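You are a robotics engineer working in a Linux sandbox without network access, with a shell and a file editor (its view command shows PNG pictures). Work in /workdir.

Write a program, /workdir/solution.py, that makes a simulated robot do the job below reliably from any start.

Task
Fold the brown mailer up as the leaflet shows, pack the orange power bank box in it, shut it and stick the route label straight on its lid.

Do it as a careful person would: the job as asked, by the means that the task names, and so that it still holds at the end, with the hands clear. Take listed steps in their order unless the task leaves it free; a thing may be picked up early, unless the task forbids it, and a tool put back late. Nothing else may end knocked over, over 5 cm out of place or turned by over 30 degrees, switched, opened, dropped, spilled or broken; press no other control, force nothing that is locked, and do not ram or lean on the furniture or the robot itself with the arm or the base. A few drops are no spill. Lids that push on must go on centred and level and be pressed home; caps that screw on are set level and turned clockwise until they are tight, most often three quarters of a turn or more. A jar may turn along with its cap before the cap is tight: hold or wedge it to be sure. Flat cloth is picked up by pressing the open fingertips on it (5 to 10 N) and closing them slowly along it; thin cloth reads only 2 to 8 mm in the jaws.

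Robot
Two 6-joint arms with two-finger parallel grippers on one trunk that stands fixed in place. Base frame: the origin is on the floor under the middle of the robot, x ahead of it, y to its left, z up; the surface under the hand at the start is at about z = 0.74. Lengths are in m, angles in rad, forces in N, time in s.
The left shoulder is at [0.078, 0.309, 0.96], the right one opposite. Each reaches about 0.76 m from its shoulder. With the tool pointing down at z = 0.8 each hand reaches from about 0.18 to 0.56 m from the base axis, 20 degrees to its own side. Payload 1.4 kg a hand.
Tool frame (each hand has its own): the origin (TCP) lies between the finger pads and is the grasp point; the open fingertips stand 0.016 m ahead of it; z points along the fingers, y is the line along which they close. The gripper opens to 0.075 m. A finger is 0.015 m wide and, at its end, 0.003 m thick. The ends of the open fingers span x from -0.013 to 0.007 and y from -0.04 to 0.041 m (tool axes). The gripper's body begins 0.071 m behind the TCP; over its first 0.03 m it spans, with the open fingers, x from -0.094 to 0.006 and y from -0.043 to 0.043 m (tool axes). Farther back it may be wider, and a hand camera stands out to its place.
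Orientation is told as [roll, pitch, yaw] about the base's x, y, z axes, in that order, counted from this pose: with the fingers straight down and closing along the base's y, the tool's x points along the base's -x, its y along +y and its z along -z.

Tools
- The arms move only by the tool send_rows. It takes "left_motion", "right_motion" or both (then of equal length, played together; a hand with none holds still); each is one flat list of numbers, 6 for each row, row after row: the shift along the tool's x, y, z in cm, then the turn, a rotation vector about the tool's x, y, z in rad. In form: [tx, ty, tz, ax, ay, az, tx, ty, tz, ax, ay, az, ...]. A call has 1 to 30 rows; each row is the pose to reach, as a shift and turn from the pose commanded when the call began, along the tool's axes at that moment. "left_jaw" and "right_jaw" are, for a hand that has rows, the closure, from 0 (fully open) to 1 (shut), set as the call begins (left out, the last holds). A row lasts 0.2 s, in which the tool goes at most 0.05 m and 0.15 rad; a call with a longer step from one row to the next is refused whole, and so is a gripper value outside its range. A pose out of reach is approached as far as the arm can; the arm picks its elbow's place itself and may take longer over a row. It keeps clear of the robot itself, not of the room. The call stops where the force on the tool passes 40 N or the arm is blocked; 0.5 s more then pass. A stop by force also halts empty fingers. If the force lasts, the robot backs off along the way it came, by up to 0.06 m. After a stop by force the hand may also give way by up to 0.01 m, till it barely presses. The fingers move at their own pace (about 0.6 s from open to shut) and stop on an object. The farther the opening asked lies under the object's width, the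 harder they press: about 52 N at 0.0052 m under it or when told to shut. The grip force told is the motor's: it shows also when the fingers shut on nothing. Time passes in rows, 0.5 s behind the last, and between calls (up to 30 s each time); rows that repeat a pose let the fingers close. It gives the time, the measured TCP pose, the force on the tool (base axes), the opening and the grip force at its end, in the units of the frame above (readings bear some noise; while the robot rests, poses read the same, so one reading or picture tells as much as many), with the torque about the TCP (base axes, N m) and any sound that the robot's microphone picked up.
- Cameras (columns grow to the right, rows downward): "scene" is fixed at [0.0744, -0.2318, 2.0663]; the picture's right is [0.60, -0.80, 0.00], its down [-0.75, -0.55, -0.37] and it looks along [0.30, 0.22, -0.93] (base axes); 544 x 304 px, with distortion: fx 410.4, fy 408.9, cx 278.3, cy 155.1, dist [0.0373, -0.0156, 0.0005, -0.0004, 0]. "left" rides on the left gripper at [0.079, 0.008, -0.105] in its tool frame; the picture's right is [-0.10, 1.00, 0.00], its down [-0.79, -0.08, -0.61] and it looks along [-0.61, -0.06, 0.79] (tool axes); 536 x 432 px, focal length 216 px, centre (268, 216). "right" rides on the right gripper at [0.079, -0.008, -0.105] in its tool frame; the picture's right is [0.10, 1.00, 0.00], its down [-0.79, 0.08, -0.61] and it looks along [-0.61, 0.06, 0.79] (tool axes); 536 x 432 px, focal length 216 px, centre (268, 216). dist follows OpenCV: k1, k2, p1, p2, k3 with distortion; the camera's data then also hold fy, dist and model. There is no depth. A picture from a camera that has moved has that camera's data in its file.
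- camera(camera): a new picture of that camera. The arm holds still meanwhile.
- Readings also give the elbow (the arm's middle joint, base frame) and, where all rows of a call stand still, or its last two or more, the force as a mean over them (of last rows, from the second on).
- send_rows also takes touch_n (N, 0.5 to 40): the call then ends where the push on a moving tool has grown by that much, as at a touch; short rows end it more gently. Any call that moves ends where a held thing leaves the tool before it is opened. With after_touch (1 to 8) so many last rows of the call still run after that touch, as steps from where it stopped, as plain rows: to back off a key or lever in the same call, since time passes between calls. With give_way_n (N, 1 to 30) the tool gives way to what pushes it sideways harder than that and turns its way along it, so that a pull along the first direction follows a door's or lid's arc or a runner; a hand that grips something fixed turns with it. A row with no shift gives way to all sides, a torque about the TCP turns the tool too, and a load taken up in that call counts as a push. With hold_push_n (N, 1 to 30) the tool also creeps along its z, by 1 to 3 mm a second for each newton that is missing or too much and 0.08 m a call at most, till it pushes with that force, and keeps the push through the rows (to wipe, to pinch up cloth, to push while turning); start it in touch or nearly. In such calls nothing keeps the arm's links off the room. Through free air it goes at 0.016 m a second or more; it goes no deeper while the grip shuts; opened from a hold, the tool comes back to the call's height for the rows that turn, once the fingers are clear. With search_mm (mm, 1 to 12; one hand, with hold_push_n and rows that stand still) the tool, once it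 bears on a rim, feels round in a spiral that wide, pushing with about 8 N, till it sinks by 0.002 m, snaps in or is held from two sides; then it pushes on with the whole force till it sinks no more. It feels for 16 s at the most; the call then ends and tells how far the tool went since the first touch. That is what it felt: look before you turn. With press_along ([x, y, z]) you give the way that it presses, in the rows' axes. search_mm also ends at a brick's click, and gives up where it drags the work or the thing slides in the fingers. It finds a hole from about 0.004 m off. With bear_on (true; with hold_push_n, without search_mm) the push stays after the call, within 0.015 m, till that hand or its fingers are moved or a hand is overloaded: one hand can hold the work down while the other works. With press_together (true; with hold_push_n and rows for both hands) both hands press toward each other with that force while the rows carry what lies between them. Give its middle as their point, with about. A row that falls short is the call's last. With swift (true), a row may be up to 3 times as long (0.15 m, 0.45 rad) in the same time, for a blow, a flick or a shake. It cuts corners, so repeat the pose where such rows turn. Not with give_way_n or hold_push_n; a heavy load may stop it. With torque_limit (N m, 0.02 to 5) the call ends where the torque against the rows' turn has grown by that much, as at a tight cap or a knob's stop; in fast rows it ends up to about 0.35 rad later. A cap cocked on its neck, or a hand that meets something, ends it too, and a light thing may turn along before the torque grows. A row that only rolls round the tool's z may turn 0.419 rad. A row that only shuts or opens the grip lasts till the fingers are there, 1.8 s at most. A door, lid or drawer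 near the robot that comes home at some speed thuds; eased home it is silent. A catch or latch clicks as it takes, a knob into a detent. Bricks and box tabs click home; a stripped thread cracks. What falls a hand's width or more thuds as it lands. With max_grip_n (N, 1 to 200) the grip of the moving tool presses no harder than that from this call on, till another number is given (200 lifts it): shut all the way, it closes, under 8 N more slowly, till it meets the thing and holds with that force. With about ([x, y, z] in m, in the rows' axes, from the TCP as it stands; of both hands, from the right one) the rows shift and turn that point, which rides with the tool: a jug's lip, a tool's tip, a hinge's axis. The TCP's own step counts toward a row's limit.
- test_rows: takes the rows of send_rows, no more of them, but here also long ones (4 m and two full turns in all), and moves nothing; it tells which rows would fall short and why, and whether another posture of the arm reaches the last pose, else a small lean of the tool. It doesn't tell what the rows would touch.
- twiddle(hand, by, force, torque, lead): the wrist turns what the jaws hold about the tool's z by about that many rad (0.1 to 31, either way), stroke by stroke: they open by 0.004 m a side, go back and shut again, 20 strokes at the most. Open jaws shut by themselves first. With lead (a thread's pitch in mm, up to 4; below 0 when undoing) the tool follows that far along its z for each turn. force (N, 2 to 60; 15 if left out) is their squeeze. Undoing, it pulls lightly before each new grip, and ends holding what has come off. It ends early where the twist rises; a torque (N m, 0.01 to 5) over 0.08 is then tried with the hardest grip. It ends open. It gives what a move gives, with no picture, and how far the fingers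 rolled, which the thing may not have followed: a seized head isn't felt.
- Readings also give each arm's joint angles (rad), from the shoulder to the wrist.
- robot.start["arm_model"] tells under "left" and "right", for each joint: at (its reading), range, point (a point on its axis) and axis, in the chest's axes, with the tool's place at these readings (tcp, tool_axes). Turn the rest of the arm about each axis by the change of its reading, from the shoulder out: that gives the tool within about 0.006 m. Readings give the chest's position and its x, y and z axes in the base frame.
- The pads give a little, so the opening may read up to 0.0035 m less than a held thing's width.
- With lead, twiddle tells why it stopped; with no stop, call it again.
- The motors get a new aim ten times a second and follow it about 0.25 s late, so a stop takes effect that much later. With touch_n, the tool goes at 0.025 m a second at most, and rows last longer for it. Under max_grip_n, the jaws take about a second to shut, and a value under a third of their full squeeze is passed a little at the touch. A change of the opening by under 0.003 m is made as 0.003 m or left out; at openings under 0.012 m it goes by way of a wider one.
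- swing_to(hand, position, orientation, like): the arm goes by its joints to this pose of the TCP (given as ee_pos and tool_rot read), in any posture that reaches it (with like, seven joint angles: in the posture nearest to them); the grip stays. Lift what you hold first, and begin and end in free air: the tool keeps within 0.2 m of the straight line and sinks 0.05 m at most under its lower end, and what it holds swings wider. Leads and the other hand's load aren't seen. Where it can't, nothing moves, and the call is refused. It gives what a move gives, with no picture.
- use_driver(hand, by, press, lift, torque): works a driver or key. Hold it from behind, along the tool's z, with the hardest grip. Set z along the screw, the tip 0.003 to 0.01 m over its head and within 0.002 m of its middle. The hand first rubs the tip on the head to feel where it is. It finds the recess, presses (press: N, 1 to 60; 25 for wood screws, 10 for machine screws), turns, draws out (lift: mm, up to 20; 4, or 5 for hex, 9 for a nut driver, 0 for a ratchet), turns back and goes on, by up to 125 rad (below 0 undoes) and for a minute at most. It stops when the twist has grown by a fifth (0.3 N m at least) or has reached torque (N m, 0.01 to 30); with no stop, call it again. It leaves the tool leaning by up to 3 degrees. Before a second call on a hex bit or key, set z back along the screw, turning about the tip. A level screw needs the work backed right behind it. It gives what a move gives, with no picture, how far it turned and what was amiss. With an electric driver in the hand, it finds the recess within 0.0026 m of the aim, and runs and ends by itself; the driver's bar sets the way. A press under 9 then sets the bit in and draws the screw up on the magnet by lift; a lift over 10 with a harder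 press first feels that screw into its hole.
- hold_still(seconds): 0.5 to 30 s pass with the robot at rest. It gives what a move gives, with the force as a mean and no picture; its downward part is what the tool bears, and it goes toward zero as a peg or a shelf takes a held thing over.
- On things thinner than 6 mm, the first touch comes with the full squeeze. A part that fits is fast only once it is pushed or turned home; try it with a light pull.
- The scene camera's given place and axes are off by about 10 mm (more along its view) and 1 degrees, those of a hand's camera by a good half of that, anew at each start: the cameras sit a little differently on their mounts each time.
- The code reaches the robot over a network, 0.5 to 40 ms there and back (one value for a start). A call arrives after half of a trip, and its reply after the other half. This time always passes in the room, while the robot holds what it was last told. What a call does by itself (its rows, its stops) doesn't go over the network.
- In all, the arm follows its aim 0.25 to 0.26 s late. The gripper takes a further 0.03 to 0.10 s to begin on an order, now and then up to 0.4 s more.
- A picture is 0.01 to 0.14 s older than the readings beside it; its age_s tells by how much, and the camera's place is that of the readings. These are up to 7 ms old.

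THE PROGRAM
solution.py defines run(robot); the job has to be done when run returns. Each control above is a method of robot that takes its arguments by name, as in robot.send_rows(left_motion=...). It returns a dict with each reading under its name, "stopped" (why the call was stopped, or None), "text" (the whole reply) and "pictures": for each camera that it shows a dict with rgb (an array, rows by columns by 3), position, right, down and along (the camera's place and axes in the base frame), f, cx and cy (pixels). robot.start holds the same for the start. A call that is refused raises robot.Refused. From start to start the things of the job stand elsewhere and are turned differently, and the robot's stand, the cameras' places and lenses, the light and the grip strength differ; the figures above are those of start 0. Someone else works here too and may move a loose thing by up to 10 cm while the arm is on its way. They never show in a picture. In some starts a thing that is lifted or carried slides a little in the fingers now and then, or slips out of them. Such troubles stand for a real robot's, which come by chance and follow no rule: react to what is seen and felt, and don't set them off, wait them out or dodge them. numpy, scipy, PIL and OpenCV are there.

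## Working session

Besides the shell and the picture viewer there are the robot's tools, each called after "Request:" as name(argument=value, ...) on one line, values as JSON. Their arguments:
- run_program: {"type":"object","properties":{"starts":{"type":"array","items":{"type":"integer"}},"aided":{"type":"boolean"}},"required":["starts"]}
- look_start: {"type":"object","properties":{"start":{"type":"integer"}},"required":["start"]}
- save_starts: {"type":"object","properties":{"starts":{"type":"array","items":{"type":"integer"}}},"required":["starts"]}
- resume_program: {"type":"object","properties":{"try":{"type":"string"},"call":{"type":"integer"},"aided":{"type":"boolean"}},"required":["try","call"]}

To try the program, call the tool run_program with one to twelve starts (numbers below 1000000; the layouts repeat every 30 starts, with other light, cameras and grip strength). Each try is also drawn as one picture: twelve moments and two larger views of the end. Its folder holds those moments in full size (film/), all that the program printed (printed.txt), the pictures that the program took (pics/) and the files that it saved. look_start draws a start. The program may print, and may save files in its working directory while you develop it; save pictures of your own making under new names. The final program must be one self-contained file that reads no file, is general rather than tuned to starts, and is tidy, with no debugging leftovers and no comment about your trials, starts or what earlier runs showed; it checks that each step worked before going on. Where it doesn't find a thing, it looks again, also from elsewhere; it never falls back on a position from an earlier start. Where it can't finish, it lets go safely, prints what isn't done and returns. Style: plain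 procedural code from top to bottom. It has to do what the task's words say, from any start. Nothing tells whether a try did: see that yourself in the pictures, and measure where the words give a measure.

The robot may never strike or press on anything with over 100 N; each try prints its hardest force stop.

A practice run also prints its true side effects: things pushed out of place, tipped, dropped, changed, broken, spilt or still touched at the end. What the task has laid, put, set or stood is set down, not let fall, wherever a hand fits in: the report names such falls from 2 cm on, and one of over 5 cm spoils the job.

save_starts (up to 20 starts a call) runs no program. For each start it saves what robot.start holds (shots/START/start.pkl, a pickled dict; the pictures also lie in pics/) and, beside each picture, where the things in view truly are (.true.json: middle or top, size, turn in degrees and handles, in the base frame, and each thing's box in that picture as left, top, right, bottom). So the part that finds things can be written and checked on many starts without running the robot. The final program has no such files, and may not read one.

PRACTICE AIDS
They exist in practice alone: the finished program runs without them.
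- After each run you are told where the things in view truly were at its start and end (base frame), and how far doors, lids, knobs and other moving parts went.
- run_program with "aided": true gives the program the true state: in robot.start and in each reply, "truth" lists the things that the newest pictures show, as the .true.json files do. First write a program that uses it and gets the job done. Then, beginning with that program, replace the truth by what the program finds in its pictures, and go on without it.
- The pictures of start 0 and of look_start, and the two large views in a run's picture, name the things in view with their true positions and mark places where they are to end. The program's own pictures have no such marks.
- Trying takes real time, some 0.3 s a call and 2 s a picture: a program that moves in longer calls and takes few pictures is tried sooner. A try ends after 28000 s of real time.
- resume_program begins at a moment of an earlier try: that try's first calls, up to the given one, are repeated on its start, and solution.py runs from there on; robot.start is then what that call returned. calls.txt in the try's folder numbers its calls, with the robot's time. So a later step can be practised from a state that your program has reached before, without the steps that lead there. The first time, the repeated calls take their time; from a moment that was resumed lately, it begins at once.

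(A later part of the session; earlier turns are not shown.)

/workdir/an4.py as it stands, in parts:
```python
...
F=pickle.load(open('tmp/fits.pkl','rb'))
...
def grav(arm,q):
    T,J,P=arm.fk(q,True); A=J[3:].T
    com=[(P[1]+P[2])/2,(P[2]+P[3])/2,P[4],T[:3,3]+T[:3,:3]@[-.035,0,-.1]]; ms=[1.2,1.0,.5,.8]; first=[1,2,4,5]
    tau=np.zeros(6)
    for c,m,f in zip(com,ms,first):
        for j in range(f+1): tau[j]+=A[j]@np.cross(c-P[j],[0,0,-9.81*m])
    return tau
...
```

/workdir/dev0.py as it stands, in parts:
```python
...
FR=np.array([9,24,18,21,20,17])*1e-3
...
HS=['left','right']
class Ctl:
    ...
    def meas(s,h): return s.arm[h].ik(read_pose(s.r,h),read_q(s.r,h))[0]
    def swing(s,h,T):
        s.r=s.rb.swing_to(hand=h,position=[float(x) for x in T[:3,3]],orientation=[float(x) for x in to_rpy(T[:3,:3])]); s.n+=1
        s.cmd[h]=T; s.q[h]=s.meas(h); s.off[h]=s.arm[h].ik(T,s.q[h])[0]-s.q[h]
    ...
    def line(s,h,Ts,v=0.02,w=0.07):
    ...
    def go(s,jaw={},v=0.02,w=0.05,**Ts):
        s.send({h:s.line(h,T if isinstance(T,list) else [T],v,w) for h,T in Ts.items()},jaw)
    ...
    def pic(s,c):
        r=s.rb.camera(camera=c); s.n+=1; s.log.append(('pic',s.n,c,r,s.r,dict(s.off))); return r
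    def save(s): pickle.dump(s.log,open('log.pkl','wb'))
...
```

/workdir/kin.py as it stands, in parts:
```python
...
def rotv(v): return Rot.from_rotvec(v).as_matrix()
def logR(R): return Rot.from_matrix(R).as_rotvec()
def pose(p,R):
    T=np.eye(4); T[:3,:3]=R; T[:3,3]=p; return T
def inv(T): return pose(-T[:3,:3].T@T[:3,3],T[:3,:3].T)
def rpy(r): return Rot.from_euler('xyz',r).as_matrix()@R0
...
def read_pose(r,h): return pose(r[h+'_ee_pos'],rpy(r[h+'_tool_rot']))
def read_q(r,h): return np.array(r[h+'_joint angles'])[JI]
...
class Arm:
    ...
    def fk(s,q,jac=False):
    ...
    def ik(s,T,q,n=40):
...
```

View /workdir/tmp/a.png

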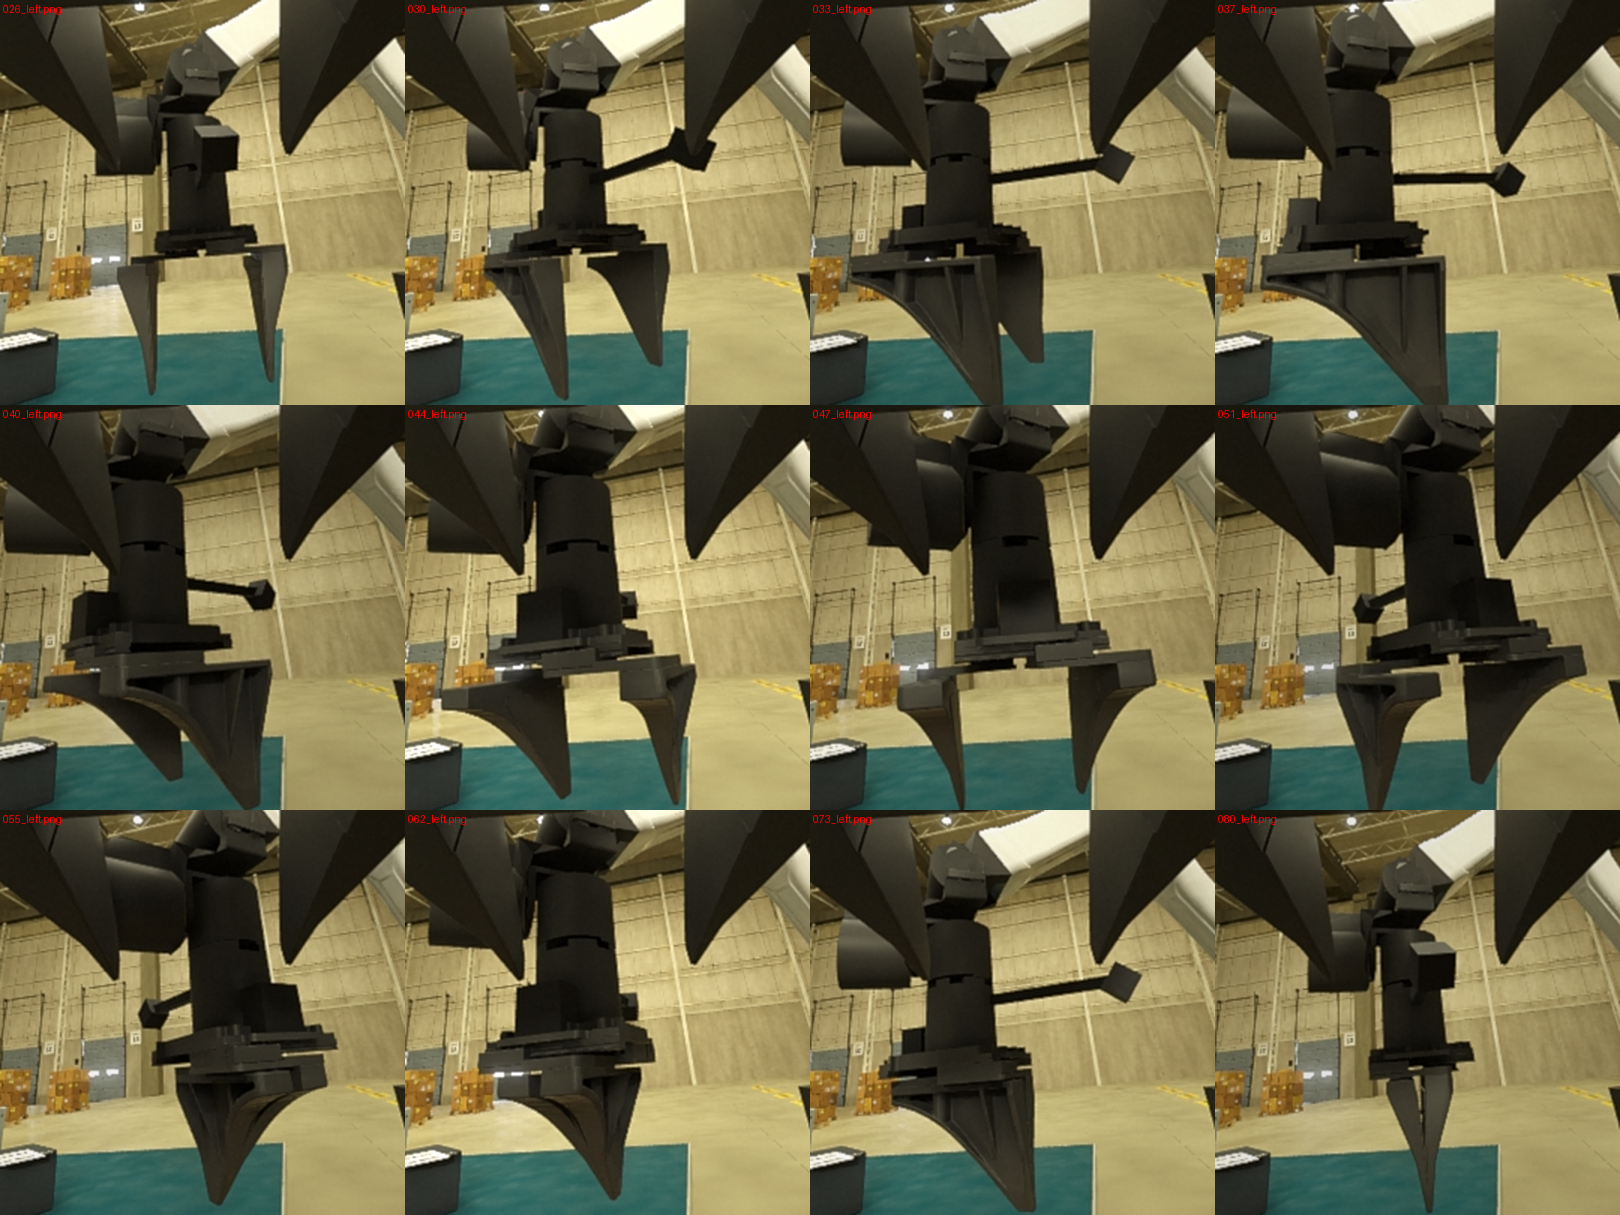

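```bash
cd /workdir; cat > an6.py <<'EOF'
import pickle,cv2
from kin import *
from scipy.optimize import least_squares
from scipy.ndimage import map_coordinates
exec(open('an4.py').read().split('for run in F')[0])
np.set_printoptions(precision=2)
COMP=np.array([0,1.3,1.3,10,8,10])*1e-3; BL=-np.array([3,1,1,1.5,2,1.5])*1e-3
def tips(ims):
    g=np.max([im.astype('f4').max(2) for im in ims],0); g=cv2.resize(g,None,fx=4,fy=4,interpolation=cv2.INTER_CUBIC)
    dark=np.median(g[1300:1500,900:1250]); m=(g<dark+0.4*(np.median(g[:600])-dark)).astype('u1')
    n,lab=cv2.connectedComponents(m); m=lab==lab[1700,1072]; out=[]
    v,u=np.nonzero(m); mid=np.mean(u[v>1650])
    for side in (u<mid,u>=mid):
        uu,vv=u[side],v[side]; k=vv<vv.min()+8; out.append([(uu[k].mean()+.5)/4,vv.min()/4])
    return np.array(out),g
if __name__=='__main__':
  cal={}; vis=[]
  for run in F:
    log=pickle.load(open(f'runs/{run}/log.pkl','rb')); st=log[0][1]
    for h in ['left','right']:
        tp,g=tips([e[3]['pictures'][h]['rgb'] for e in log if e[0]=='pic' and e[2]==h])
        for t in tp: vis.append(g[int(t[1]*4)-30:int(t[1]*4)+150,int(t[0]*4)-90:int(t[0]*4)+90])
        arm=Arm(st,h); D=[d for d in F[run] if d['h']==h and d['n']>120 and d['r']<.4]
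        Mn=[inv(read_pose(d['rd'],h))@d['C0'] for d in D]
        M0=pose(np.mean([m[:3,3] for m in Mn],0),Rot.from_matrix([m[:3,:3] for m in Mn]).mean().as_matrix())
        Q=[arm.ik(d['C0']@inv(M0),read_q(d['rd'],h))[0] for d in D]; G=[grav(arm,q) for q in Q]; S=[np.sign(d['off'][h]) for d in D]
        def tip3(M):
            ray=np.c_[(tp-[268,216])/215.7,[1,1]]@M[:3,:3].T; return M[:3,3]+ray*((0.016-M[2,3])/ray[:,2:])
        def res(x):
            M=M0@pose(x[:3],rotv(x[3:6])); r=[]; B=D[0]['M']@pose([x[12],x[13],0],rotv([0,0,x[14]]))@inv(D[0]['M'])
            for d,q,g,s in zip(D,Q,G,S):
                E=inv(B@d['C'])@arm.fk(q+x[6:12]+COMP*g+BL*s)@M; r+=list(E[:3,3]*1e3)+list(logR(E[:3,:3])*300)
            return np.r_[r,x*10,x[12:14]*3e3,x[14]*200,tip3(M)[:,1].sum()*1e4]
        r=least_squares(res,np.zeros(15),loss='soft_l1'); M=M0@pose(r.x[:3],rotv(r.x[3:6])); cal[run[4:],h]=(r.x[6:12],M)
        print(run,h,tp.ravel(),tip3(M).ravel()*1e3,r.x*1e3,M0[:3,3])
  pickle.dump(cal,open('tmp/cal.pkl','wb'))
  log=pickle.load(open('runs/007_start17/log.pkl','rb')); st=log[0][1]; arm={h:Arm(st,h) for h in ['left','right']}; out=[]
  def true(e,h):
    q=arm[h].ik(read_pose(e[4],h),read_q(e[4],h))[0]; return arm[h].fk(q+cal['start17',h][0]+COMP*grav(arm[h],q)+BL*np.sign(e[5][h]))
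  pics=[e for e in log if e[0]=='pic' and e[2]=='left']
  for k,plane in [(6,'xz'),(16,'xz'),(3,'yz'),(18,'yz')]:
    e=pics[k]; C=true(e,'left')@cal['start17','left'][1]; T=true(e,'right')
    A,Z=np.meshgrid(np.arange(-110,20,1/3) if plane=='xz' else np.arange(-65,65,1/3),np.arange(-110,30,1/3))
    W=np.stack([A,0*A+(40 if k==6 else 0),Z] if plane=='xz' else [0*A+5,A,Z],-1)/1e3; E=inv(C)@T; c=W@E[:3,:3].T+E[:3,3]
    I=cv2.remap(e[3]['pictures']['left']['rgb'],(c[...,0]/c[...,2]*215.7+267.5).astype('f4'),(c[...,1]/c[...,2]*215.7+215.5).astype('f4'),cv2.INTER_CUBIC)
    I=(255*(I/255.)**.6).astype('u1')[...,::-1].copy()
    for a in range(-100,70,20): x=int((a-A[0,0])*3); cv2.line(I,(x,0),(x,420),(0,0,255) if a==0 else (255,255,255),1)
    for z in range(-100,30,20): y=int((z+110)*3); cv2.line(I,(0,y),(390,y),(0,0,255) if z==0 else (255,255,255),1)
    out.append(I)
  V=cv2.cvtColor(np.hstack(vis).clip(0,255).astype('u1'),cv2.COLOR_GRAY2BGR); V=np.pad(V,((0,0),(0,1560-V.shape[1]),(0,0)))
  cv2.imwrite('tmp/a.png',np.vstack([np.hstack(out),V]))
EOF
python3 an6.py
```

```text
006_start17 left [213.35 199.   329.47 188.25] [  7.31 -39.72  16.     5.99  39.71  16.  ] [ -0.15  -1.69  -6.07  -3.38 -14.22  21.14   6.47 -30.69  26.65 -52.44  11.96  68.12   0.41   1.81 -10.42] [ 0.08  0.01 -0.11]
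006_start17 right [208.05 194.5  329.46 206.25] [  5.65 -39.29  16.     6.08  39.29  16.  ] [ -1.21  -6.75   1.5   -0.82   5.23 -19.31   0.07 -15.22   1.89 -10.37   3.39   6.93   0.06  -0.15  -3.45] [ 0.08 -0.01 -0.1 ]
006_start22 left [207.54 193.5  328.46 183.5 ] [  3.76 -39.71  16.     2.06  39.71  16.  ] [  3.3    3.23   0.64  -0.79 -19.82  13.51  11.99  -5.42  -5.18   5.85  39.09 -49.02  -3.07  -0.01  -7.37] [ 0.08  0.01 -0.1 ]
006_start22 right [196.14 171.   331.2  183.  ] [  5.95 -39.47  16.     7.49  39.47  16.  ] [  1.3    4.32  14.63 -11.63   5.77 -17.33  10.75 -17.87  -2.1  -66.73 -27.57 -43.98  -0.01   8.5   20.54] [ 0.08 -0.01 -0.11]
```

View /workdir/tmp/a.png

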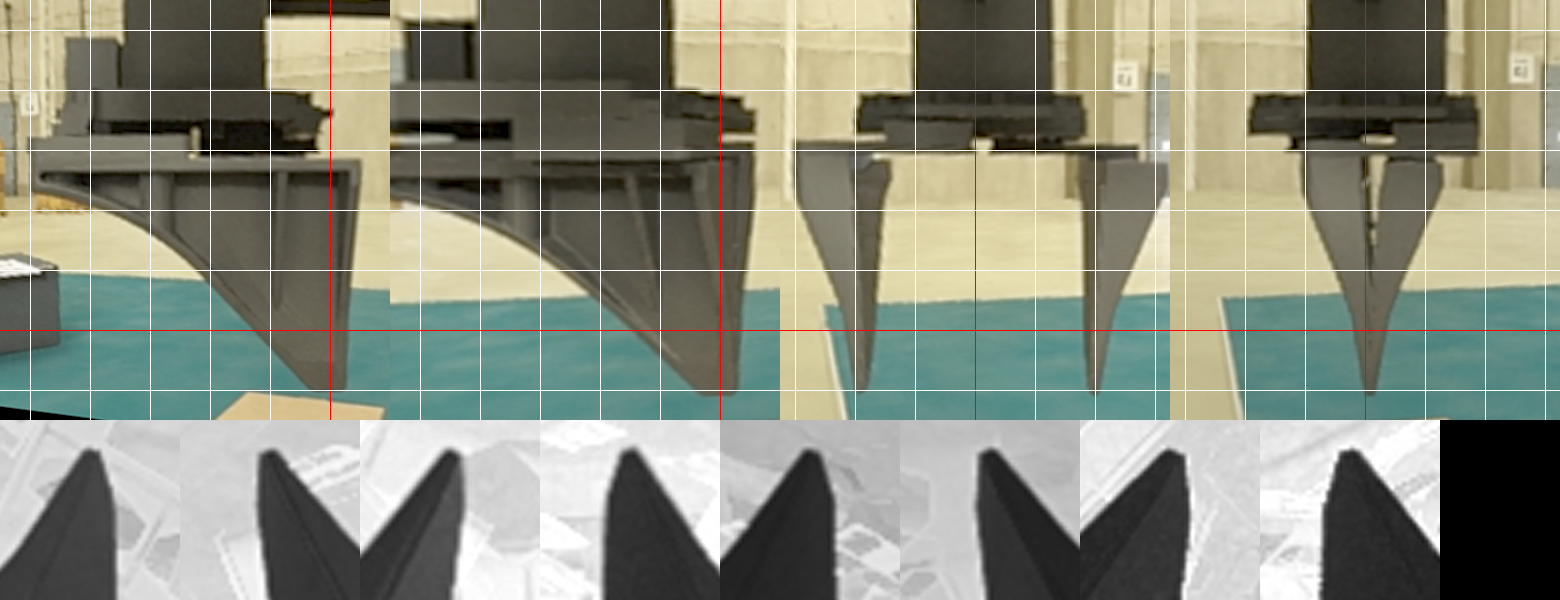

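```bash
cd /workdir
cat > dev1.py <<'EOF'
from dev0 import *
COMP=np.array([0,1.3,1.3,10,8,10])*1e-3; BL=np.array([3,1,1,1.5,2,1.5])*1e-3
FR+=BL
def grav(arm,q):
    T,J,P=arm.fk(q,True); A=J[3:].T
    com=[(P[1]+P[2])/2,(P[2]+P[3])/2,P[4],T[:3,3]+T[:3,:3]@[-.035,0,-.1]]; ms=[1.2,1.0,.5,.8]; first=[1,2,4,5]
    tau=np.zeros(6)
    for c,m,f in zip(com,ms,first):
        for j in range(f+1): tau[j]+=A[j]@np.cross(c-P[j],[0,0,-9.81*m])
    return tau
class Cal(Ctl):
    def setcal(s,key,M): c=pickle.load(open('/workdir/tmp/cal.pkl','rb')); s.dq={h:c[key,h][0] for h in HS}; s.M=M
    def dev(s,h,q): return s.dq[h]+COMP*grav(s.arm[h],q)
    def line(s,h,Ts,v=0.02,w=0.07):
        q0=s.q[h]; s.q[h]=q0+s.dev(h,q0)
        try: out=Ctl.line(s,h,Ts,v,w)
        finally: s.q[h]=q0
        return [q-s.dev(h,q) for q in out]
    def tip(s,h):
        q=s.meas(h); T=inv(s.M)@s.arm[h].fk(q+s.dev(h,q)-BL*np.sign(s.off[h])); return (T[:3,3]+T[:3,2]*.016)*1e3
    def at(s,p,r=(0,0,0),off=(0,0,16)):
        R=rpy(r); return pose(s.M[:3,3]+s.M[:3,:3]@np.array(p)/1e3-R@np.array(off)/1e3,R)
    def show(s,tag,r=None):
        r=r or s.r; A={t['name'][13:]:t['now'] for t in r.get('truth',[]) if 'now' in t and abs(t['now'])>.5}
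        m=[(t['centre'],t['yaw'],t['tilt']) for t in r.get('truth',[]) if t['name']=='brown mailer']
        print(s.n,tag,'R',np.round(s.tip('right'),1),s.r['right_contact_force'],'L',np.round(s.tip('left'),1),s.r['left_contact_force'],A,*m,s.r.get('sound',''))
EOF
cat > solution.py <<'EOF'
import sys; sys.path.insert(0,'/workdir')
from dev1 import *
def run(robot):
    c=Cal(robot); c.setcal('start17',pose([.425,-.052,.74],rotv([0,0,-np.pi/2])))
    c.swing('left',P([0.3,0.3,0.9])); c.swing('right',P([0.35,-0.3,0.9]))
    rl=(0,-.45,-1.0); rr=(0,0,0)
    c.go(left=c.at((-40,0,50),rl),right=c.at((225,25,40),rr),jaw={'left':1,'right':1})
    c.pic('scene'); c.show('above')
    c.go(left=c.at((-40,0,10),rl),right=c.at((222,25,10),rr),v=.01); c.show('10')
    for z in (5,2,0,-2,-4,-7):
        c.go(left=c.at((-40,0,z),rl),right=c.at((222,25,max(z,-2)),rr),v=.004); c.show(f'z{z}')
    for x in (214,210,207): c.go(right=c.at((x,25,-1),rr),v=.003); c.show(f'x{x}')
    for z,x in ((1,207),(3,207),(6,206),(12,205),(20,203)): c.go(right=c.at((x,25,z),rr),v=.002); c.show(f'up{z}')
    c.show('pic',c.pic('scene')); c.show('pic',c.pic('right')); c.show('pic',c.pic('left'))
    for a in (20,30,45): c.go(right=c.at((88+115*np.cos(np.radians(a)),25,115*np.sin(np.radians(a))),rr),v=.005); c.show(f'a{a}')
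    c.show('pic',c.pic('scene')); c.show('pic',c.pic('left'))
    c.go(right=c.at((250,25,90),rr)); c.show('rel'); c.show('pic',c.pic('scene'))
    c.save()
EOF
```

```text
(no output)
```

Request:
run_program(starts=[17], aided=true)

```text
start 17: the program ran to its end; ended at 29 s after 29 calls; force stops 0; side effects: post box is still touched; picture: runs/008_start17/film.png
truly, at the start (base frame, m): brown mailer middle [0.425, -0.052, 0.741], turned -90.0 degrees; orange power bank box middle [0.545, 0.309, 0.755], turned -81.0 degrees; brown mailer inside top [0.429, -0.052, 0.743], turned -90.0 degrees; route label middle [0.71, -0.286, 0.815], turned -124.0 degrees; brown mailer right inner wall middle [0.424, -0.235, 0.741], turned to -0.0 degrees (shut 90.0, open 0.0); brown mailer right wall top middle [0.424, -0.203, 0.741], turned to -0.0 degrees (shut 90.0, open 0.0); brown mailer left inner wall middle [0.425, 0.131, 0.741], turned to -0.0 degrees (shut 90.0, open 0.0); brown mailer right front ear middle [0.345, -0.159, 0.741], turned to -0.0 degrees (shut 90.0, open 0.0); brown mailer right outer wall middle [0.424, -0.17, 0.741], turned to -0.0 degrees (shut 90.0, open 0.0); brown mailer left wall top middle [0.425, 0.099, 0.741], turned to -0.0 degrees (shut 90.0, open 0.0)
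truly, at the end (base frame, m): brown mailer middle [0.425, -0.052, 0.741], turned -90.0 degrees; orange power bank box middle [0.545, 0.309, 0.755], turned -81.0 degrees; brown mailer inside top [0.429, -0.052, 0.743], turned -90.0 degrees; route label middle [0.71, -0.286, 0.815], turned -124.0 degrees; brown mailer left outer wall middle [0.425, 0.066, 0.742], turned to 0.0 degrees (shut 90.0, open 0.0); brown mailer front wall middle [0.344, -0.052, 0.742], turned to 0.0 degrees (shut 90.0, open 0.0); brown mailer left front ear middle [0.346, 0.055, 0.742], turned to 0.0 degrees (shut 90.0, open 0.0); brown mailer back wall middle [0.506, -0.053, 0.741], turned to 0.0 degrees (shut 90.0, open 0.0); brown mailer left back ear middle [0.505, 0.055, 0.742], turned to 0.0 degrees (shut 90.0, open 0.0); brown mailer left wall top middle [0.426, 0.099, 0.742], turned to -0.0 degrees (shut 90.0, open 0.0); brown mailer right inner wall middle [0.424, -0.235, 0.742], turned to 0.0 degrees (shut 90.0, open 0.0); brown mailer left inner wall middle [0.426, 0.131, 0.742], turned to -0.0 degrees (shut 90.0, open 0.0); brown mailer right wall top middle [0.424, -0.203, 0.742], turned to -0.0 degrees (shut 90.0, open 0.0); brown mailer right outer wall middle [0.424, -0.17, 0.742], turned to 0.0 degrees (shut 90.0, open 0.0); brown mailer right front ear middle [0.345, -0.159, 0.742], turned to 0.0 degrees (shut 90.0, open 0.0); brown mailer lid middle [0.585, -0.053, 0.742], turned to -0.0 degrees (shut 90.0, open 0.0)
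truly, parts that move: brown mailer right inner wall turns from 90 (shut) to 0 (open) degrees: -0 at the start, -0 to -0 on the way, 0 at the end; brown mailer right wall top turns from 90 (shut) to 0 (open) degrees: -0 at the start, -0 to -0 on the way, -0 at the end; brown mailer left inner wall turns from 90 (shut) to 0 (open) degrees: -0 at the start, -0 to -0 on the way, -0 at the end; brown mailer right front ear turns from 90 (shut) to 0 (open) degrees: -0 at the start, -0 to -0 on the way, 0 at the end; brown mailer right outer wall turns from 90 (shut) to 0 (open) degrees: -0 at the start, -0 to -0 on the way, 0 at the end; brown mailer left wall top turns from 90 (shut) to 0 (open) degrees: -0 at the start, -0 to -0 on the way, -0 at the end; brown mailer left front ear turns from 90 (shut) to 0 (open) degrees: -0 at the start, -0 to -0 on the way, 0 at the end; brown mailer left outer wall turns from 90 (shut) to 0 (open) degrees: -0 at the start, -0 to -0 on the way, 0 at the end
3   1.5] [1.1, -1.3, 1.9] L [-37.3  -0.3   6.6] [-2.2, 3.1, 7.3] {} ([0.425, -0.052, 0.741], -90.0, 0) 
11 z-7 R [219.6  26.2   1.4] [0.4, -0.5, 2.3] L [-37.3  -0.3   6.5] [-1.8, 2.6, 9.0] {} ([0.425, -0.052, 0.741], -90.0, 0) 
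12 x214 R [213.1  25.7   1.7] [-8.2, -2.0, 2.1] L [-37.1  -0.2   6.4] [-1.4, 2.9, 10.7] {} ([0.425, -0.052, 0.741], -90.0, 0) 
13 x210 R [212.2  25.9   1.7] [-7.5, -2.5, 1.3] L [-37.1  -0.2   6.4] [-2.1, 1.5, 10.7] {} ([0.425, -0.052, 0.741], -90.0, 0) 
14 x207 R [211.8  25.7   1.8] [-8.3, -3.0, 1.2] L [-37.1  -0.2   6.4] [-1.2, 2.4, 10.3] {} ([0.425, -0.052, 0.741], -90.0, 0) 
15 up1 R [208.2  24.5   2.7] [-2.0, -1.6, -3.0] L [-37.1  -0.2   6.4] [-0.7, 1.9, 9.6] {} ([0.425, -0.052, 0.741], -90.0, 0) 
16 up3 R [208.4  23.4   3.4] [-0.7, -0.6, -3.2] L [-37.1  -0.2   6.4] [-1.8, 1.9, 10.3] {} ([0.425, -0.052, 0.741], -90.0, 0) 
17 up6 R [207.9  24.3   5.5] [-0.2, -1.3, -2.9] L [-37.1  -0.2   6.4] [-1.5, 2.7, 11.8] {} ([0.425, -0.052, 0.741], -90.0, 0) 
18 up12 R [207.2  24.    8.5] [0.2, -1.2, -4.2] L [-37.1  -0.1   6.4] [-2.1, 2.0, 10.9] {} ([0.425, -0.052, 0.741], -90.0, 0) 
19 up20 R [204.   23.3  16.6] [0.3, -1.5, -4.5] L [-37.1  -0.1   6.4] [-2.1, 2.7, 10.2] {} ([0.425, -0.052, 0.741], -90.0, 0) 
20 pic R [204.   23.3  16.6] [0.3, -1.5, -4.5] L [-37.1  -0.1   6.4] [-2.1, 2.7, 10.2] {} ([0.425, -0.052, 0.741], -90.0, 0) 
21 pic R [204.   23.3  16.6] [0.3, -1.5, -4.5] L [-37.1  -0.1   6.4] [-2.1, 2.7, 10.2] {} ([0.425, -0.052, 0.741], -90.0, 0) 
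22 pic R [204.   23.3  16.6] [0.3, -1.5, -4.5] L [-37.1  -0.1   6.4] [-2.1, 2.7, 10.2] {} ([0.425, -0.052, 0.741], -90.0, 0) 
23 a20 R [198.1  25.4  35.6] [0.2, -0.9, -3.5] L [-37.1  -0.1   6.4] [-1.6, 1.8, 11.1] {} ([0.425, -0.052, 0.741], -90.0, 0) 
24 a30 R [191.   25.1  53.9] [-0.2, -0.9, -2.5] L [-37.   -0.1   6.4] [-1.5, 2.7, 10.7] {} ([0.425, -0.052, 0.741], -90.0, 0) 
25 a45 R [171.6  23.6  78.2] [-1.0, 0.3, -2.8] L [-37.   -0.1   6.4] [-0.9, 1.4, 10.6] {} ([0.425, -0.052, 0.741], -90.0, 0) 
26 pic R [171.6  23.6  78.2] [-1.0, 0.3, -2.8] L [-37.   -0.1   6.4] [-0.9, 1.4, 10.6] {} ([0.425, -0.052, 0.741], -90.0, 0) 
27 pic R [171.6  23.6  78.2] [-1.0, 0.3, -2.8] L [-37.   -0.1   6.4] [-0.9, 1.4, 10.6] {} ([0.425, -0.052, 0.741], -90.0, 0) 
28 rel R [257.2  21.9  85.2] [0.1, 1.0, -4.5] L [-36.8   0.    6.4] [-1.3, 3.3, 9.9] {} ([0.425, -0.052, 0.741], -90.0, 0) 
29 pic R [257.2  21.9  85.2] [0.1, 1.0, -4.5] L [-36.8   0.    6.4] [-1.3, 3.3, 9.9] {} ([0.425, -0.052, 0.741], -90.0, 0)
```

```bash
cd /workdir; cat > solution.py <<'EOF'
import sys; sys.path.insert(0,'/workdir')
from dev1 import *
def run(robot):
    c=Cal(robot); c.setcal('start17',pose([.425,-.052,.74],rotv([0,0,-np.pi/2])))
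    c.swing('left',P([0.3,0.3,0.9])); c.swing('right',P([0.35,-0.45,0.9]))
    rl=(0,-.45,-1.0)
    c.go(left=c.at((-10,0,50),rl),jaw={'left':1}); c.pic('scene')
    c.go(left=[c.at((-10,0,10),rl),c.at((-10,0,-10),rl)],v=.005)
    def show(tag,off):
        q=c.meas('right'); T=inv(c.M)@c.arm['right'].fk(q+c.dev('right',q)); p=T[:3,3]*1e3+T[:3,:3]@off
        print(c.n,tag,np.round(p,1),c.r['right_contact_force'],{t['name'][13:]:t['now'] for t in c.r['truth'] if abs(t.get('now',0))>.5})
    for name,jaw,roll,off in [('closed0',1,0,(0,0,16)),('open0',0,.12,(0,-37.5,16)),('closed20',1,.35,(0,-2,16)),('open20',0,.35,(0,-39,16)),('open45',0,.8,(0,-39,16))]:
        rr=(roll,0,0); A=lambda x,z: c.at((x,25,z),rr,off); off=np.array(off)
        c.go(right=A(230,30),jaw={'right':jaw}); c.go(right=[A(224,8),A(222,-4),A(212,-4),A(196,-4)],v=.004); show(name,off)
        for z,x in ((2,196),(6,196),(12,196),(20,196)): c.go(right=A(x,z),v=.002); show(f'  up{z}',off)
        c.pic('left')
        c.go(right=[A(235,25),A(235,40)]); show('  rel',off)
    c.save()
EOF
```

```text
(no output)
```

Request:
run_program(starts=[17], aided=true)

```text
start 17: the program ran to its end; ended at 73 s after 45 calls; force stops 0; side effects: post box is still touched; picture: runs/009_start17/film.png
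truly, at the start (base frame, m): brown mailer middle [0.425, -0.052, 0.741], turned -90.0 degrees; orange power bank box middle [0.545, 0.309, 0.755], turned -81.0 degrees; brown mailer inside top [0.429, -0.052, 0.743], turned -90.0 degrees; route label middle [0.71, -0.286, 0.815], turned -124.0 degrees; brown mailer right inner wall middle [0.424, -0.235, 0.741], turned to -0.0 degrees (shut 90.0, open 0.0); brown mailer right wall top middle [0.424, -0.203, 0.741], turned to -0.0 degrees (shut 90.0, open 0.0); brown mailer left inner wall middle [0.425, 0.131, 0.741], turned to -0.0 degrees (shut 90.0, open 0.0); brown mailer right front ear middle [0.345, -0.159, 0.741], turned to -0.0 degrees (shut 90.0, open 0.0); brown mailer right outer wall middle [0.424, -0.17, 0.741], turned to -0.0 degrees (shut 90.0, open 0.0); brown mailer left wall top middle [0.425, 0.099, 0.741], turned to -0.0 degrees (shut 90.0, open 0.0)
truly, at the end (base frame, m): brown mailer middle [0.425, -0.053, 0.741], turned -90.0 degrees; orange power bank box middle [0.545, 0.309, 0.755], turned -81.0 degrees; brown mailer inside top [0.429, -0.053, 0.743], turned -90.0 degrees; route label middle [0.71, -0.286, 0.815], turned -124.0 degrees; brown mailer front wall middle [0.345, -0.053, 0.742], turned to 0.0 degrees (shut 90.0, open 0.0); brown mailer right inner wall middle [0.425, -0.236, 0.743], turned to 0.9 degrees (shut 90.0, open 0.0); brown mailer back wall middle [0.507, -0.053, 0.741], turned to 0.0 degrees (shut 90.0, open 0.0); brown mailer left outer wall middle [0.426, 0.065, 0.742], turned to 0.0 degrees (shut 90.0, open 0.0); brown mailer right wall top middle [0.425, -0.204, 0.742], turned to 0.7 degrees (shut 90.0, open 0.0); brown mailer left front ear middle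 [0.346, 0.055, 0.742], turned to 0.0 degrees (shut 90.0, open 0.0); brown mailer left back ear middle [0.505, 0.054, 0.742], turned to 0.0 degrees (shut 90.0, open 0.0); brown mailer right outer wall middle [0.425, -0.171, 0.742], turned to 0.3 degrees (shut 90.0, open 0.0); brown mailer left wall top middle [0.426, 0.098, 0.742], turned to -0.0 degrees (shut 90.0, open 0.0); brown mailer right front ear middle [0.345, -0.16, 0.742], turned to 0.0 degrees (shut 90.0, open 0.0); brown mailer right back ear middle [0.505, -0.161, 0.742], turned to 0.0 degrees (shut 90.0, open 0.0); brown mailer lid middle [0.586, -0.053, 0.741], turned to -0.0 degrees (shut 90.0, open 0.0)
truly, parts that move: brown mailer right inner wall turns from 90 (shut) to 0 (open) degrees: -0 at the start, -0 to 3.6 on the way, 0.9 at the end; brown mailer right wall top turns from 90 (shut) to 0 (open) degrees: -0 at the start, -0 to 4 on the way, 0.7 at the end; brown mailer left inner wall turns from 90 (shut) to 0 (open) degrees: -0 at the start, -0 to -0 on the way, 0 at the end; brown mailer right front ear turns from 90 (shut) to 0 (open) degrees: -0 at the start, -0 to -0 on the way, 0 at the end; brown mailer right outer wall turns from 90 (shut) to 0 (open) degrees: -0 at the start, -0 to 5.5 on the way, 0.3 at the end; brown mailer left wall top turns from 90 (shut) to 0 (open) degrees: -0 at the start, -0 to -0 on the way, -0 at the end; brown mailer left front ear turns from 90 (shut) to 0 (open) degrees: -0 at the start, -0 to -0 on the way, 0 at the end; brown mailer left outer wall turns from 90 (shut) to 0 (open) degrees: -0 at the start, -0 to -0 on the way, 0 at the end
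ht outer wall': 4.6}
13   rel [247.   29.4  38.8] [1.6, 1.1, -3.5] {'right inner wall': 0.9, 'right wall top': 0.8}
15 open0 [208.1  28.9  -0.2] [-4.0, -4.7, 1.1] {'right inner wall': 0.9, 'right wall top': 0.8}
16   up2 [208.1  28.6   1.3] [1.2, -4.8, -3.9] {'right inner wall': 0.9, 'right wall top': 0.8}
17   up6 [208.1  28.6   3.3] [0.7, -5.7, -4.1] {'right inner wall': 0.9, 'right wall top': 0.8, 'right outer wall': 1.3}
18   up12 [207.9  28.6   9.6] [1.1, -4.8, -3.5] {'right inner wall': 1.6, 'right wall top': 1.9, 'right outer wall': 3.3}
19   up20 [206.8  28.7  18.5] [1.4, -3.8, -3.7] {'right inner wall': 3.6, 'right wall top': 4.0, 'right outer wall': 5.5}
21   rel [239.1  25.7  39.2] [1.9, -0.2, -3.3] {'right inner wall': 0.8, 'right wall top': 0.6}
23 closed20 [212.   26.5  -0.6] [8.1, -6.8, -0.1] {}
24   up2 [211.8  25.6  -0.1] [0.7, -6.0, -2.4] {}
25   up6 [211.9  25.3   1.8] [0.4, -5.5, -4.6] {'right outer wall': 0.7}
26   up12 [211.9  25.3   6.2] [0.8, -5.1, -3.4] {'right inner wall': 0.8, 'right wall top': 1.0, 'right outer wall': 2.2}
27   up20 [211.3  25.4  14.2] [-0.3, -4.0, -3.8] {'right inner wall': 2.9, 'right wall top': 3.2, 'right outer wall': 3.8}
29   rel [246.3  28.   34.8] [0.9, 0.4, -3.9] {'right inner wall': 1.0, 'right wall top': 0.8}
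31 open20 [210.2  28.6  -0.1] [8.6, -5.9, 0.6] {'right inner wall': 0.6}
32   up2 [209.8  28.1   1.6] [-2.3, -4.7, -3.1] {'right inner wall': 0.6}
33   up6 [210.   27.7   2.3] [2.3, -4.7, -3.7] {'right inner wall': 0.6, 'right outer wall': 0.7}
34   up12 [210.   27.6   7.4] [1.7, -3.9, -4.5] {'right inner wall': 0.8, 'right wall top': 1.1, 'right outer wall': 2.7}
35   up20 [208.8  27.6  17.2] [1.0, -4.3, -3.2] {'right inner wall': 3.6, 'right wall top': 4.0, 'right outer wall': 4.5}
37   rel [239.3  27.5  40. ] [-0.7, 0.3, -3.4] {'right inner wall': 0.8, 'right wall top': 0.6}
39 open45 [210.   28.3   0.3] [6.9, -8.7, 0.5] {'right inner wall': 0.7, 'right wall top': 0.6}
40   up2 [209.7  26.7   1. ] [8.4, -8.2, -1.7] {'right inner wall': 0.7, 'right wall top': 0.6}
41   up6 [210.   27.1   2. ] [-1.5, -5.1, -4.1] {'right inner wall': 0.7, 'right wall top': 0.6}
42   up12 [210.   27.    6.1] [-0.5, -5.1, -4.4] {'right inner wall': 0.7, 'right wall top': 0.9, 'right outer wall': 1.9}
43   up20 [209.   26.9  14.5] [0.2, -5.4, -4.0] {'right inner wall': 3.6, 'right wall top': 3.9, 'right outer wall': 3.2}
45   rel [240.5  27.4  38.1] [-1.6, 0.9, -3.0] {'right inner wall': 0.9, 'right wall top': 0.7}
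```

```bash
cd /workdir
cat >> dev1.py <<'EOF'
def ori(z,x):
    z=np.array(z,float); z/=np.linalg.norm(z); y=np.cross(z,x); y/=np.linalg.norm(y); return np.array([np.cross(y,z),y,z]).T
def B(c,p,R,off=(0,0,16)): return c.M@pose((np.array(p)-R@np.array(off))/1e3,R)
def ang(c): return {t['name'][13:]:t['now'] for t in c.r['truth'] if abs(t.get('now',0))>1.5}
def mp(c): return [(t['centre'],t['yaw'],t['tilt']) for t in c.r['truth'] if t['name']=='brown mailer']
EOF
cat > solution.py <<'EOF'
import sys; sys.path.insert(0,'/workdir')
from dev1 import *
def run(robot):
    c=Cal(robot); c.setcal('start17',pose([.425,-.052,.74],rotv([0,0,-np.pi/2])))
    c.swing('left',P([0.3,0.3,0.9])); c.swing('right',P([0.3,-0.45,0.9])); c.pic('scene')
    RL=ori((.5,.1,-1),(-1,0,0))
    c.go(left=B(c,(-40,40,50),RL),jaw={'left':1})
    c.go(left=[B(c,(-40,40,10),RL),B(c,(-40,40,-12),RL)],v=.005)
    RR=ori((-.3,.45,-1),(1,0,0))
    def A(a,r): return B(c,(55,-51.5-r*np.cos(np.radians(a)),1.5+r*np.sin(np.radians(a))),RR)
    def show(tag): print(c.n,tag,np.round(c.tip('right'),1),c.r['right_contact_force'],ang(c),*mp(c),flush=True)
    c.go(right=B(c,(55,-140,40),RR),jaw={'right':1}); c.go(right=[A(-8,75),A(-8,50)],v=.005); show('under')
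    a=-8
    for top,hold in ((30,0),(60,0),(90,0),(90,10),(120,0),(150,0),(170,0),(170,10)):
        c.go(right=[A(b,46) for b in np.linspace(a,top,8)],v=.008); show(f'top{top}')
        if hold: c.r=robot.hold_still(seconds=hold); c.n+=1; show('held')
        if top in (90,150) and not hold: c.pic('left'); c.pic('right')
        a=max(0,top*.4-15); c.go(right=[A(b,46) for b in np.linspace(top,a,8)],v=.008); show('  rel')
        if top in (90,170): c.r=robot.hold_still(seconds=8); c.n+=1; show('  wait')
    c.save()
EOF
```

```text
(no output)
```

Request:
run_program(starts=[17], aided=true)

```text
start 17: the program ran to its end; ended at 127 s after 35 calls; force stops 0; side effects: post box is still touched; picture: runs/010_start17/film.png
truly, at the start (base frame, m): brown mailer middle [0.425, -0.052, 0.741], turned -90.0 degrees; orange power bank box middle [0.545, 0.309, 0.755], turned -81.0 degrees; brown mailer inside top [0.429, -0.052, 0.743], turned -90.0 degrees; route label middle [0.71, -0.286, 0.815], turned -124.0 degrees; brown mailer right inner wall middle [0.424, -0.235, 0.741], turned to -0.0 degrees (shut 90.0, open 0.0); brown mailer right wall top middle [0.424, -0.203, 0.741], turned to -0.0 degrees (shut 90.0, open 0.0); brown mailer left inner wall middle [0.425, 0.131, 0.741], turned to -0.0 degrees (shut 90.0, open 0.0); brown mailer right front ear middle [0.345, -0.159, 0.741], turned to -0.0 degrees (shut 90.0, open 0.0); brown mailer right outer wall middle [0.424, -0.17, 0.741], turned to -0.0 degrees (shut 90.0, open 0.0); brown mailer left wall top middle [0.425, 0.099, 0.741], turned to -0.0 degrees (shut 90.0, open 0.0)
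truly, at the end (base frame, m): brown mailer middle [0.435, -0.057, 0.741], turned -88.0 degrees; orange power bank box middle [0.545, 0.309, 0.755], turned -81.0 degrees; brown mailer inside top [0.439, -0.057, 0.743], turned -88.0 degrees; route label middle [0.71, -0.286, 0.815], turned -124.0 degrees; brown mailer back wall middle [0.516, -0.054, 0.741], turned to 0.0 degrees (shut 90.0, open 0.0); brown mailer front wall middle [0.354, -0.06, 0.742], turned to 0.0 degrees (shut 90.0, open 0.0); brown mailer right front ear middle [0.36, -0.167, 0.742], turned to 0.1 degrees (shut 90.0, open 0.0); brown mailer left back ear middle [0.51, 0.054, 0.742], turned to 0.1 degrees (shut 90.0, open 0.0); brown mailer left outer wall middle [0.431, 0.061, 0.742], turned to 0.1 degrees (shut 90.0, open 0.0); brown mailer left wall top middle [0.429, 0.094, 0.742], turned to -0.0 degrees (shut 90.0, open 0.0); brown mailer right outer wall middle [0.44, -0.175, 0.742], turned to 0.0 degrees (shut 90.0, open 0.0); brown mailer left front ear middle [0.351, 0.047, 0.742], turned to 0.0 degrees (shut 90.0, open 0.0); brown mailer lid middle [0.595, -0.051, 0.741], turned to -0.0 degrees (shut 90.0, open 0.0); brown mailer left lid wing middle [0.592, 0.048, 0.742], turned to 0.1 degrees (shut 90.0, open 0.0); brown mailer left inner wall middle [0.428, 0.126, 0.742], turned to -0.0 degrees (shut 90.0, open 0.0); brown mailer right wall top middle [0.441, -0.208, 0.742], turned to -0.0 degrees (shut 90.0, open 0.0)
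truly, parts that move: brown mailer right inner wall turns from 90 (shut) to 0 (open) degrees: -0 at the start, -0 to -0 on the way, -0 at the end; brown mailer right wall top turns from 90 (shut) to 0 (open) degrees: -0 at the start, -0 to -0 on the way, -0 at the end; brown mailer left inner wall turns from 90 (shut) to 0 (open) degrees: -0 at the start, -0 to -0 on the way, -0 at the end; brown mailer right front ear turns from 90 (shut) to 0 (open) degrees: -0 at the start, -0 to 0.1 on the way, 0.1 at the end; brown mailer right outer wall turns from 90 (shut) to 0 (open) degrees: -0 at the start, -0 to -0 on the way, 0 at the end; brown mailer left wall top turns from 90 (shut) to 0 (open) degrees: -0 at the start, -0 to -0 on the way, -0 at the end; brown mailer left front ear turns from 90 (shut) to 0 (open) degrees: -0 at the start, -0 to -0 on the way, 0 at the end; brown mailer left outer wall turns from 90 (shut) to 0 (open) degrees: -0 at the start, -0 to 0.1 on the way, 0.1 at the end
9 under [  56.1 -107.3   -9.7] [-6.1, -3.2, 3.1] {} ([0.427, -0.053, 0.741], -90.0, 0)
10 top30 [ 53.7 -88.1  26.2] [-0.8, 2.0, -5.3] {} ([0.431, -0.056, 0.741], -88.0, 0)
11   rel [ 57.4 -98.7   4.6] [-1.1, -1.6, 10.6] {'front wall': -3.3} ([0.431, -0.057, 0.742], -88.0, 1)
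12 top60 [ 51.8 -72.   43.1] [-0.7, 1.2, -4.9] {} ([0.431, -0.057, 0.741], -88.0, 0)
13   rel [ 59.  -99.1   6.7] [1.3, -0.6, 4.4] {} ([0.432, -0.057, 0.741], -88.0, 0)
14 top90 [ 54.3 -50.   47.5] [-5.5, -2.6, 1.1] {} ([0.432, -0.057, 0.741], -88.0, 0)
17   rel [ 58.1 -98.1  15.4] [1.1, -0.8, 3.3] {} ([0.432, -0.057, 0.741], -88.0, 0)
18   wait [ 56.7 -96.7  15.9] [0.8, -0.6, 3.3] {} ([0.432, -0.057, 0.741], -88.0, 0)
19 top90 [ 53.9 -50.5  48.3] [-4.1, -2.1, 0.9] {} ([0.432, -0.057, 0.741], -88.0, 0)
20 held [ 53.6 -50.4  48. ] [-4.3, -1.9, 1.2] {} ([0.432, -0.057, 0.741], -88.0, 0)
21   rel [ 56.6 -96.2  17.4] [2.6, 0.1, 3.8] {} ([0.432, -0.057, 0.741], -88.0, 0)
22   wait [ 55.6 -95.1  17.6] [0.0, -1.1, 3.9] {} ([0.432, -0.057, 0.741], -88.0, 0)
23 top120 [ 52.8 -27.1  42.3] [-4.4, -1.2, 2.6] {} ([0.432, -0.057, 0.741], -88.0, 0)
24   rel [ 55.3 -91.8  24.5] [1.1, 0.3, 4.0] {} ([0.432, -0.057, 0.741], -88.0, 0)
25 top150 [ 55.5 -10.8  25. ] [-4.7, -1.8, 3.1] {} ([0.432, -0.057, 0.741], -88.0, 0)
28   rel [ 56.4 -85.6  32.5] [-0.1, -1.2, 4.5] {} ([0.432, -0.057, 0.741], -88.0, 0)
29 top170 [50.7 -5.6 18.3] [-12.0, -8.0, 10.0] {} ([0.435, -0.056, 0.742], -88.0, 0)
30   rel [ 57.3 -80.8  38. ] [4.9, 2.8, -2.4] {} ([0.435, -0.056, 0.741], -88.0, 0)
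31   wait [ 56.5 -80.5  38.5] [3.5, 2.7, -2.4] {} ([0.435, -0.057, 0.741], -88.0, 0)
32 top170 [55.9 -7.2 10.9] [-5.3, -3.5, 2.7] {} ([0.435, -0.057, 0.741], -88.0, 0)
33 held [55.4 -6.7 10.6] [-6.5, -3.7, 3.2] {} ([0.435, -0.057, 0.741], -88.0, 0)
34   rel [ 57.1 -80.3  37. ] [5.0, 3.1, -2.4] {} ([0.435, -0.057, 0.741], -88.0, 0)
35   wait [ 56.  -79.8  38. ] [3.6, 1.8, -3.1] {} ([0.435, -0.057, 0.741], -88.0, 0)
```

```bash
cd /workdir; cat $(ls -d runs/* | tail -1)/printed.txt | cut -c1-170
```

```text
9 under [  56.1 -107.3   -9.7] [-6.1, -3.2, 3.1] {} ([0.427, -0.053, 0.741], -90.0, 0)
10 top30 [ 53.7 -88.1  26.2] [-0.8, 2.0, -5.3] {} ([0.431, -0.056, 0.741], -88.0, 0)
11   rel [ 57.4 -98.7   4.6] [-1.1, -1.6, 10.6] {'front wall': -3.3} ([0.431, -0.057, 0.742], -88.0, 1)
12 top60 [ 51.8 -72.   43.1] [-0.7, 1.2, -4.9] {} ([0.431, -0.057, 0.741], -88.0, 0)
13   rel [ 59.  -99.1   6.7] [1.3, -0.6, 4.4] {} ([0.432, -0.057, 0.741], -88.0, 0)
14 top90 [ 54.3 -50.   47.5] [-5.5, -2.6, 1.1] {} ([0.432, -0.057, 0.741], -88.0, 0)
17   rel [ 58.1 -98.1  15.4] [1.1, -0.8, 3.3] {} ([0.432, -0.057, 0.741], -88.0, 0)
18   wait [ 56.7 -96.7  15.9] [0.8, -0.6, 3.3] {} ([0.432, -0.057, 0.741], -88.0, 0)
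19 top90 [ 53.9 -50.5  48.3] [-4.1, -2.1, 0.9] {} ([0.432, -0.057, 0.741], -88.0, 0)
20 held [ 53.6 -50.4  48. ] [-4.3, -1.9, 1.2] {} ([0.432, -0.057, 0.741], -88.0, 0)
21   rel [ 56.6 -96.2  17.4] [2.6, 0.1, 3.8] {} ([0.432, -0.057, 0.741], -88.0, 0)
22   wait [ 55.6 -95.1  17.6] [0.0, -1.1, 3.9] {} ([0.432, -0.057, 0.741], -88.0, 0)
23 top120 [ 52.8 -27.1  42.3] [-4.4, -1.2, 2.6] {} ([0.432, -0.057, 0.741], -88.0, 0)
24   rel [ 55.3 -91.8  24.5] [1.1, 0.3, 4.0] {} ([0.432, -0.057, 0.741], -88.0, 0)
25 top150 [ 55.5 -10.8  25. ] [-4.7, -1.8, 3.1] {} ([0.432, -0.057, 0.741], -88.0, 0)
28   rel [ 56.4 -85.6  32.5] [-0.1, -1.2, 4.5] {} ([0.432, -0.057, 0.741], -88.0, 0)
29 top170 [50.7 -5.6 18.3] [-12.0, -8.0, 10.0] {} ([0.435, -0.056, 0.742], -88.0, 0)
30   rel [ 57.3 -80.8  38. ] [4.9, 2.8, -2.4] {} ([0.435, -0.056, 0.741], -88.0, 0)
31   wait [ 56.5 -80.5  38.5] [3.5, 2.7, -2.4] {} ([0.435, -0.057, 0.741], -88.0, 0)
32 top170 [55.9 -7.2 10.9] [-5.3, -3.5, 2.7] {} ([0.435, -0.057, 0.741], -88.0, 0)
33 held [55.4 -6.7 10.6] [-6.5, -3.7, 3.2] {} ([0.435, -0.057, 0.741], -88.0, 0)
34   rel [ 57.1 -80.3  37. ] [5.0, 3.1, -2.4] {} ([0.435, -0.057, 0.741], -88.0, 0)
35   wait [ 56.  -79.8  38. ] [3.6, 1.8, -3.1] {} ([0.435, -0.057, 0.741], -88.0, 0)
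```

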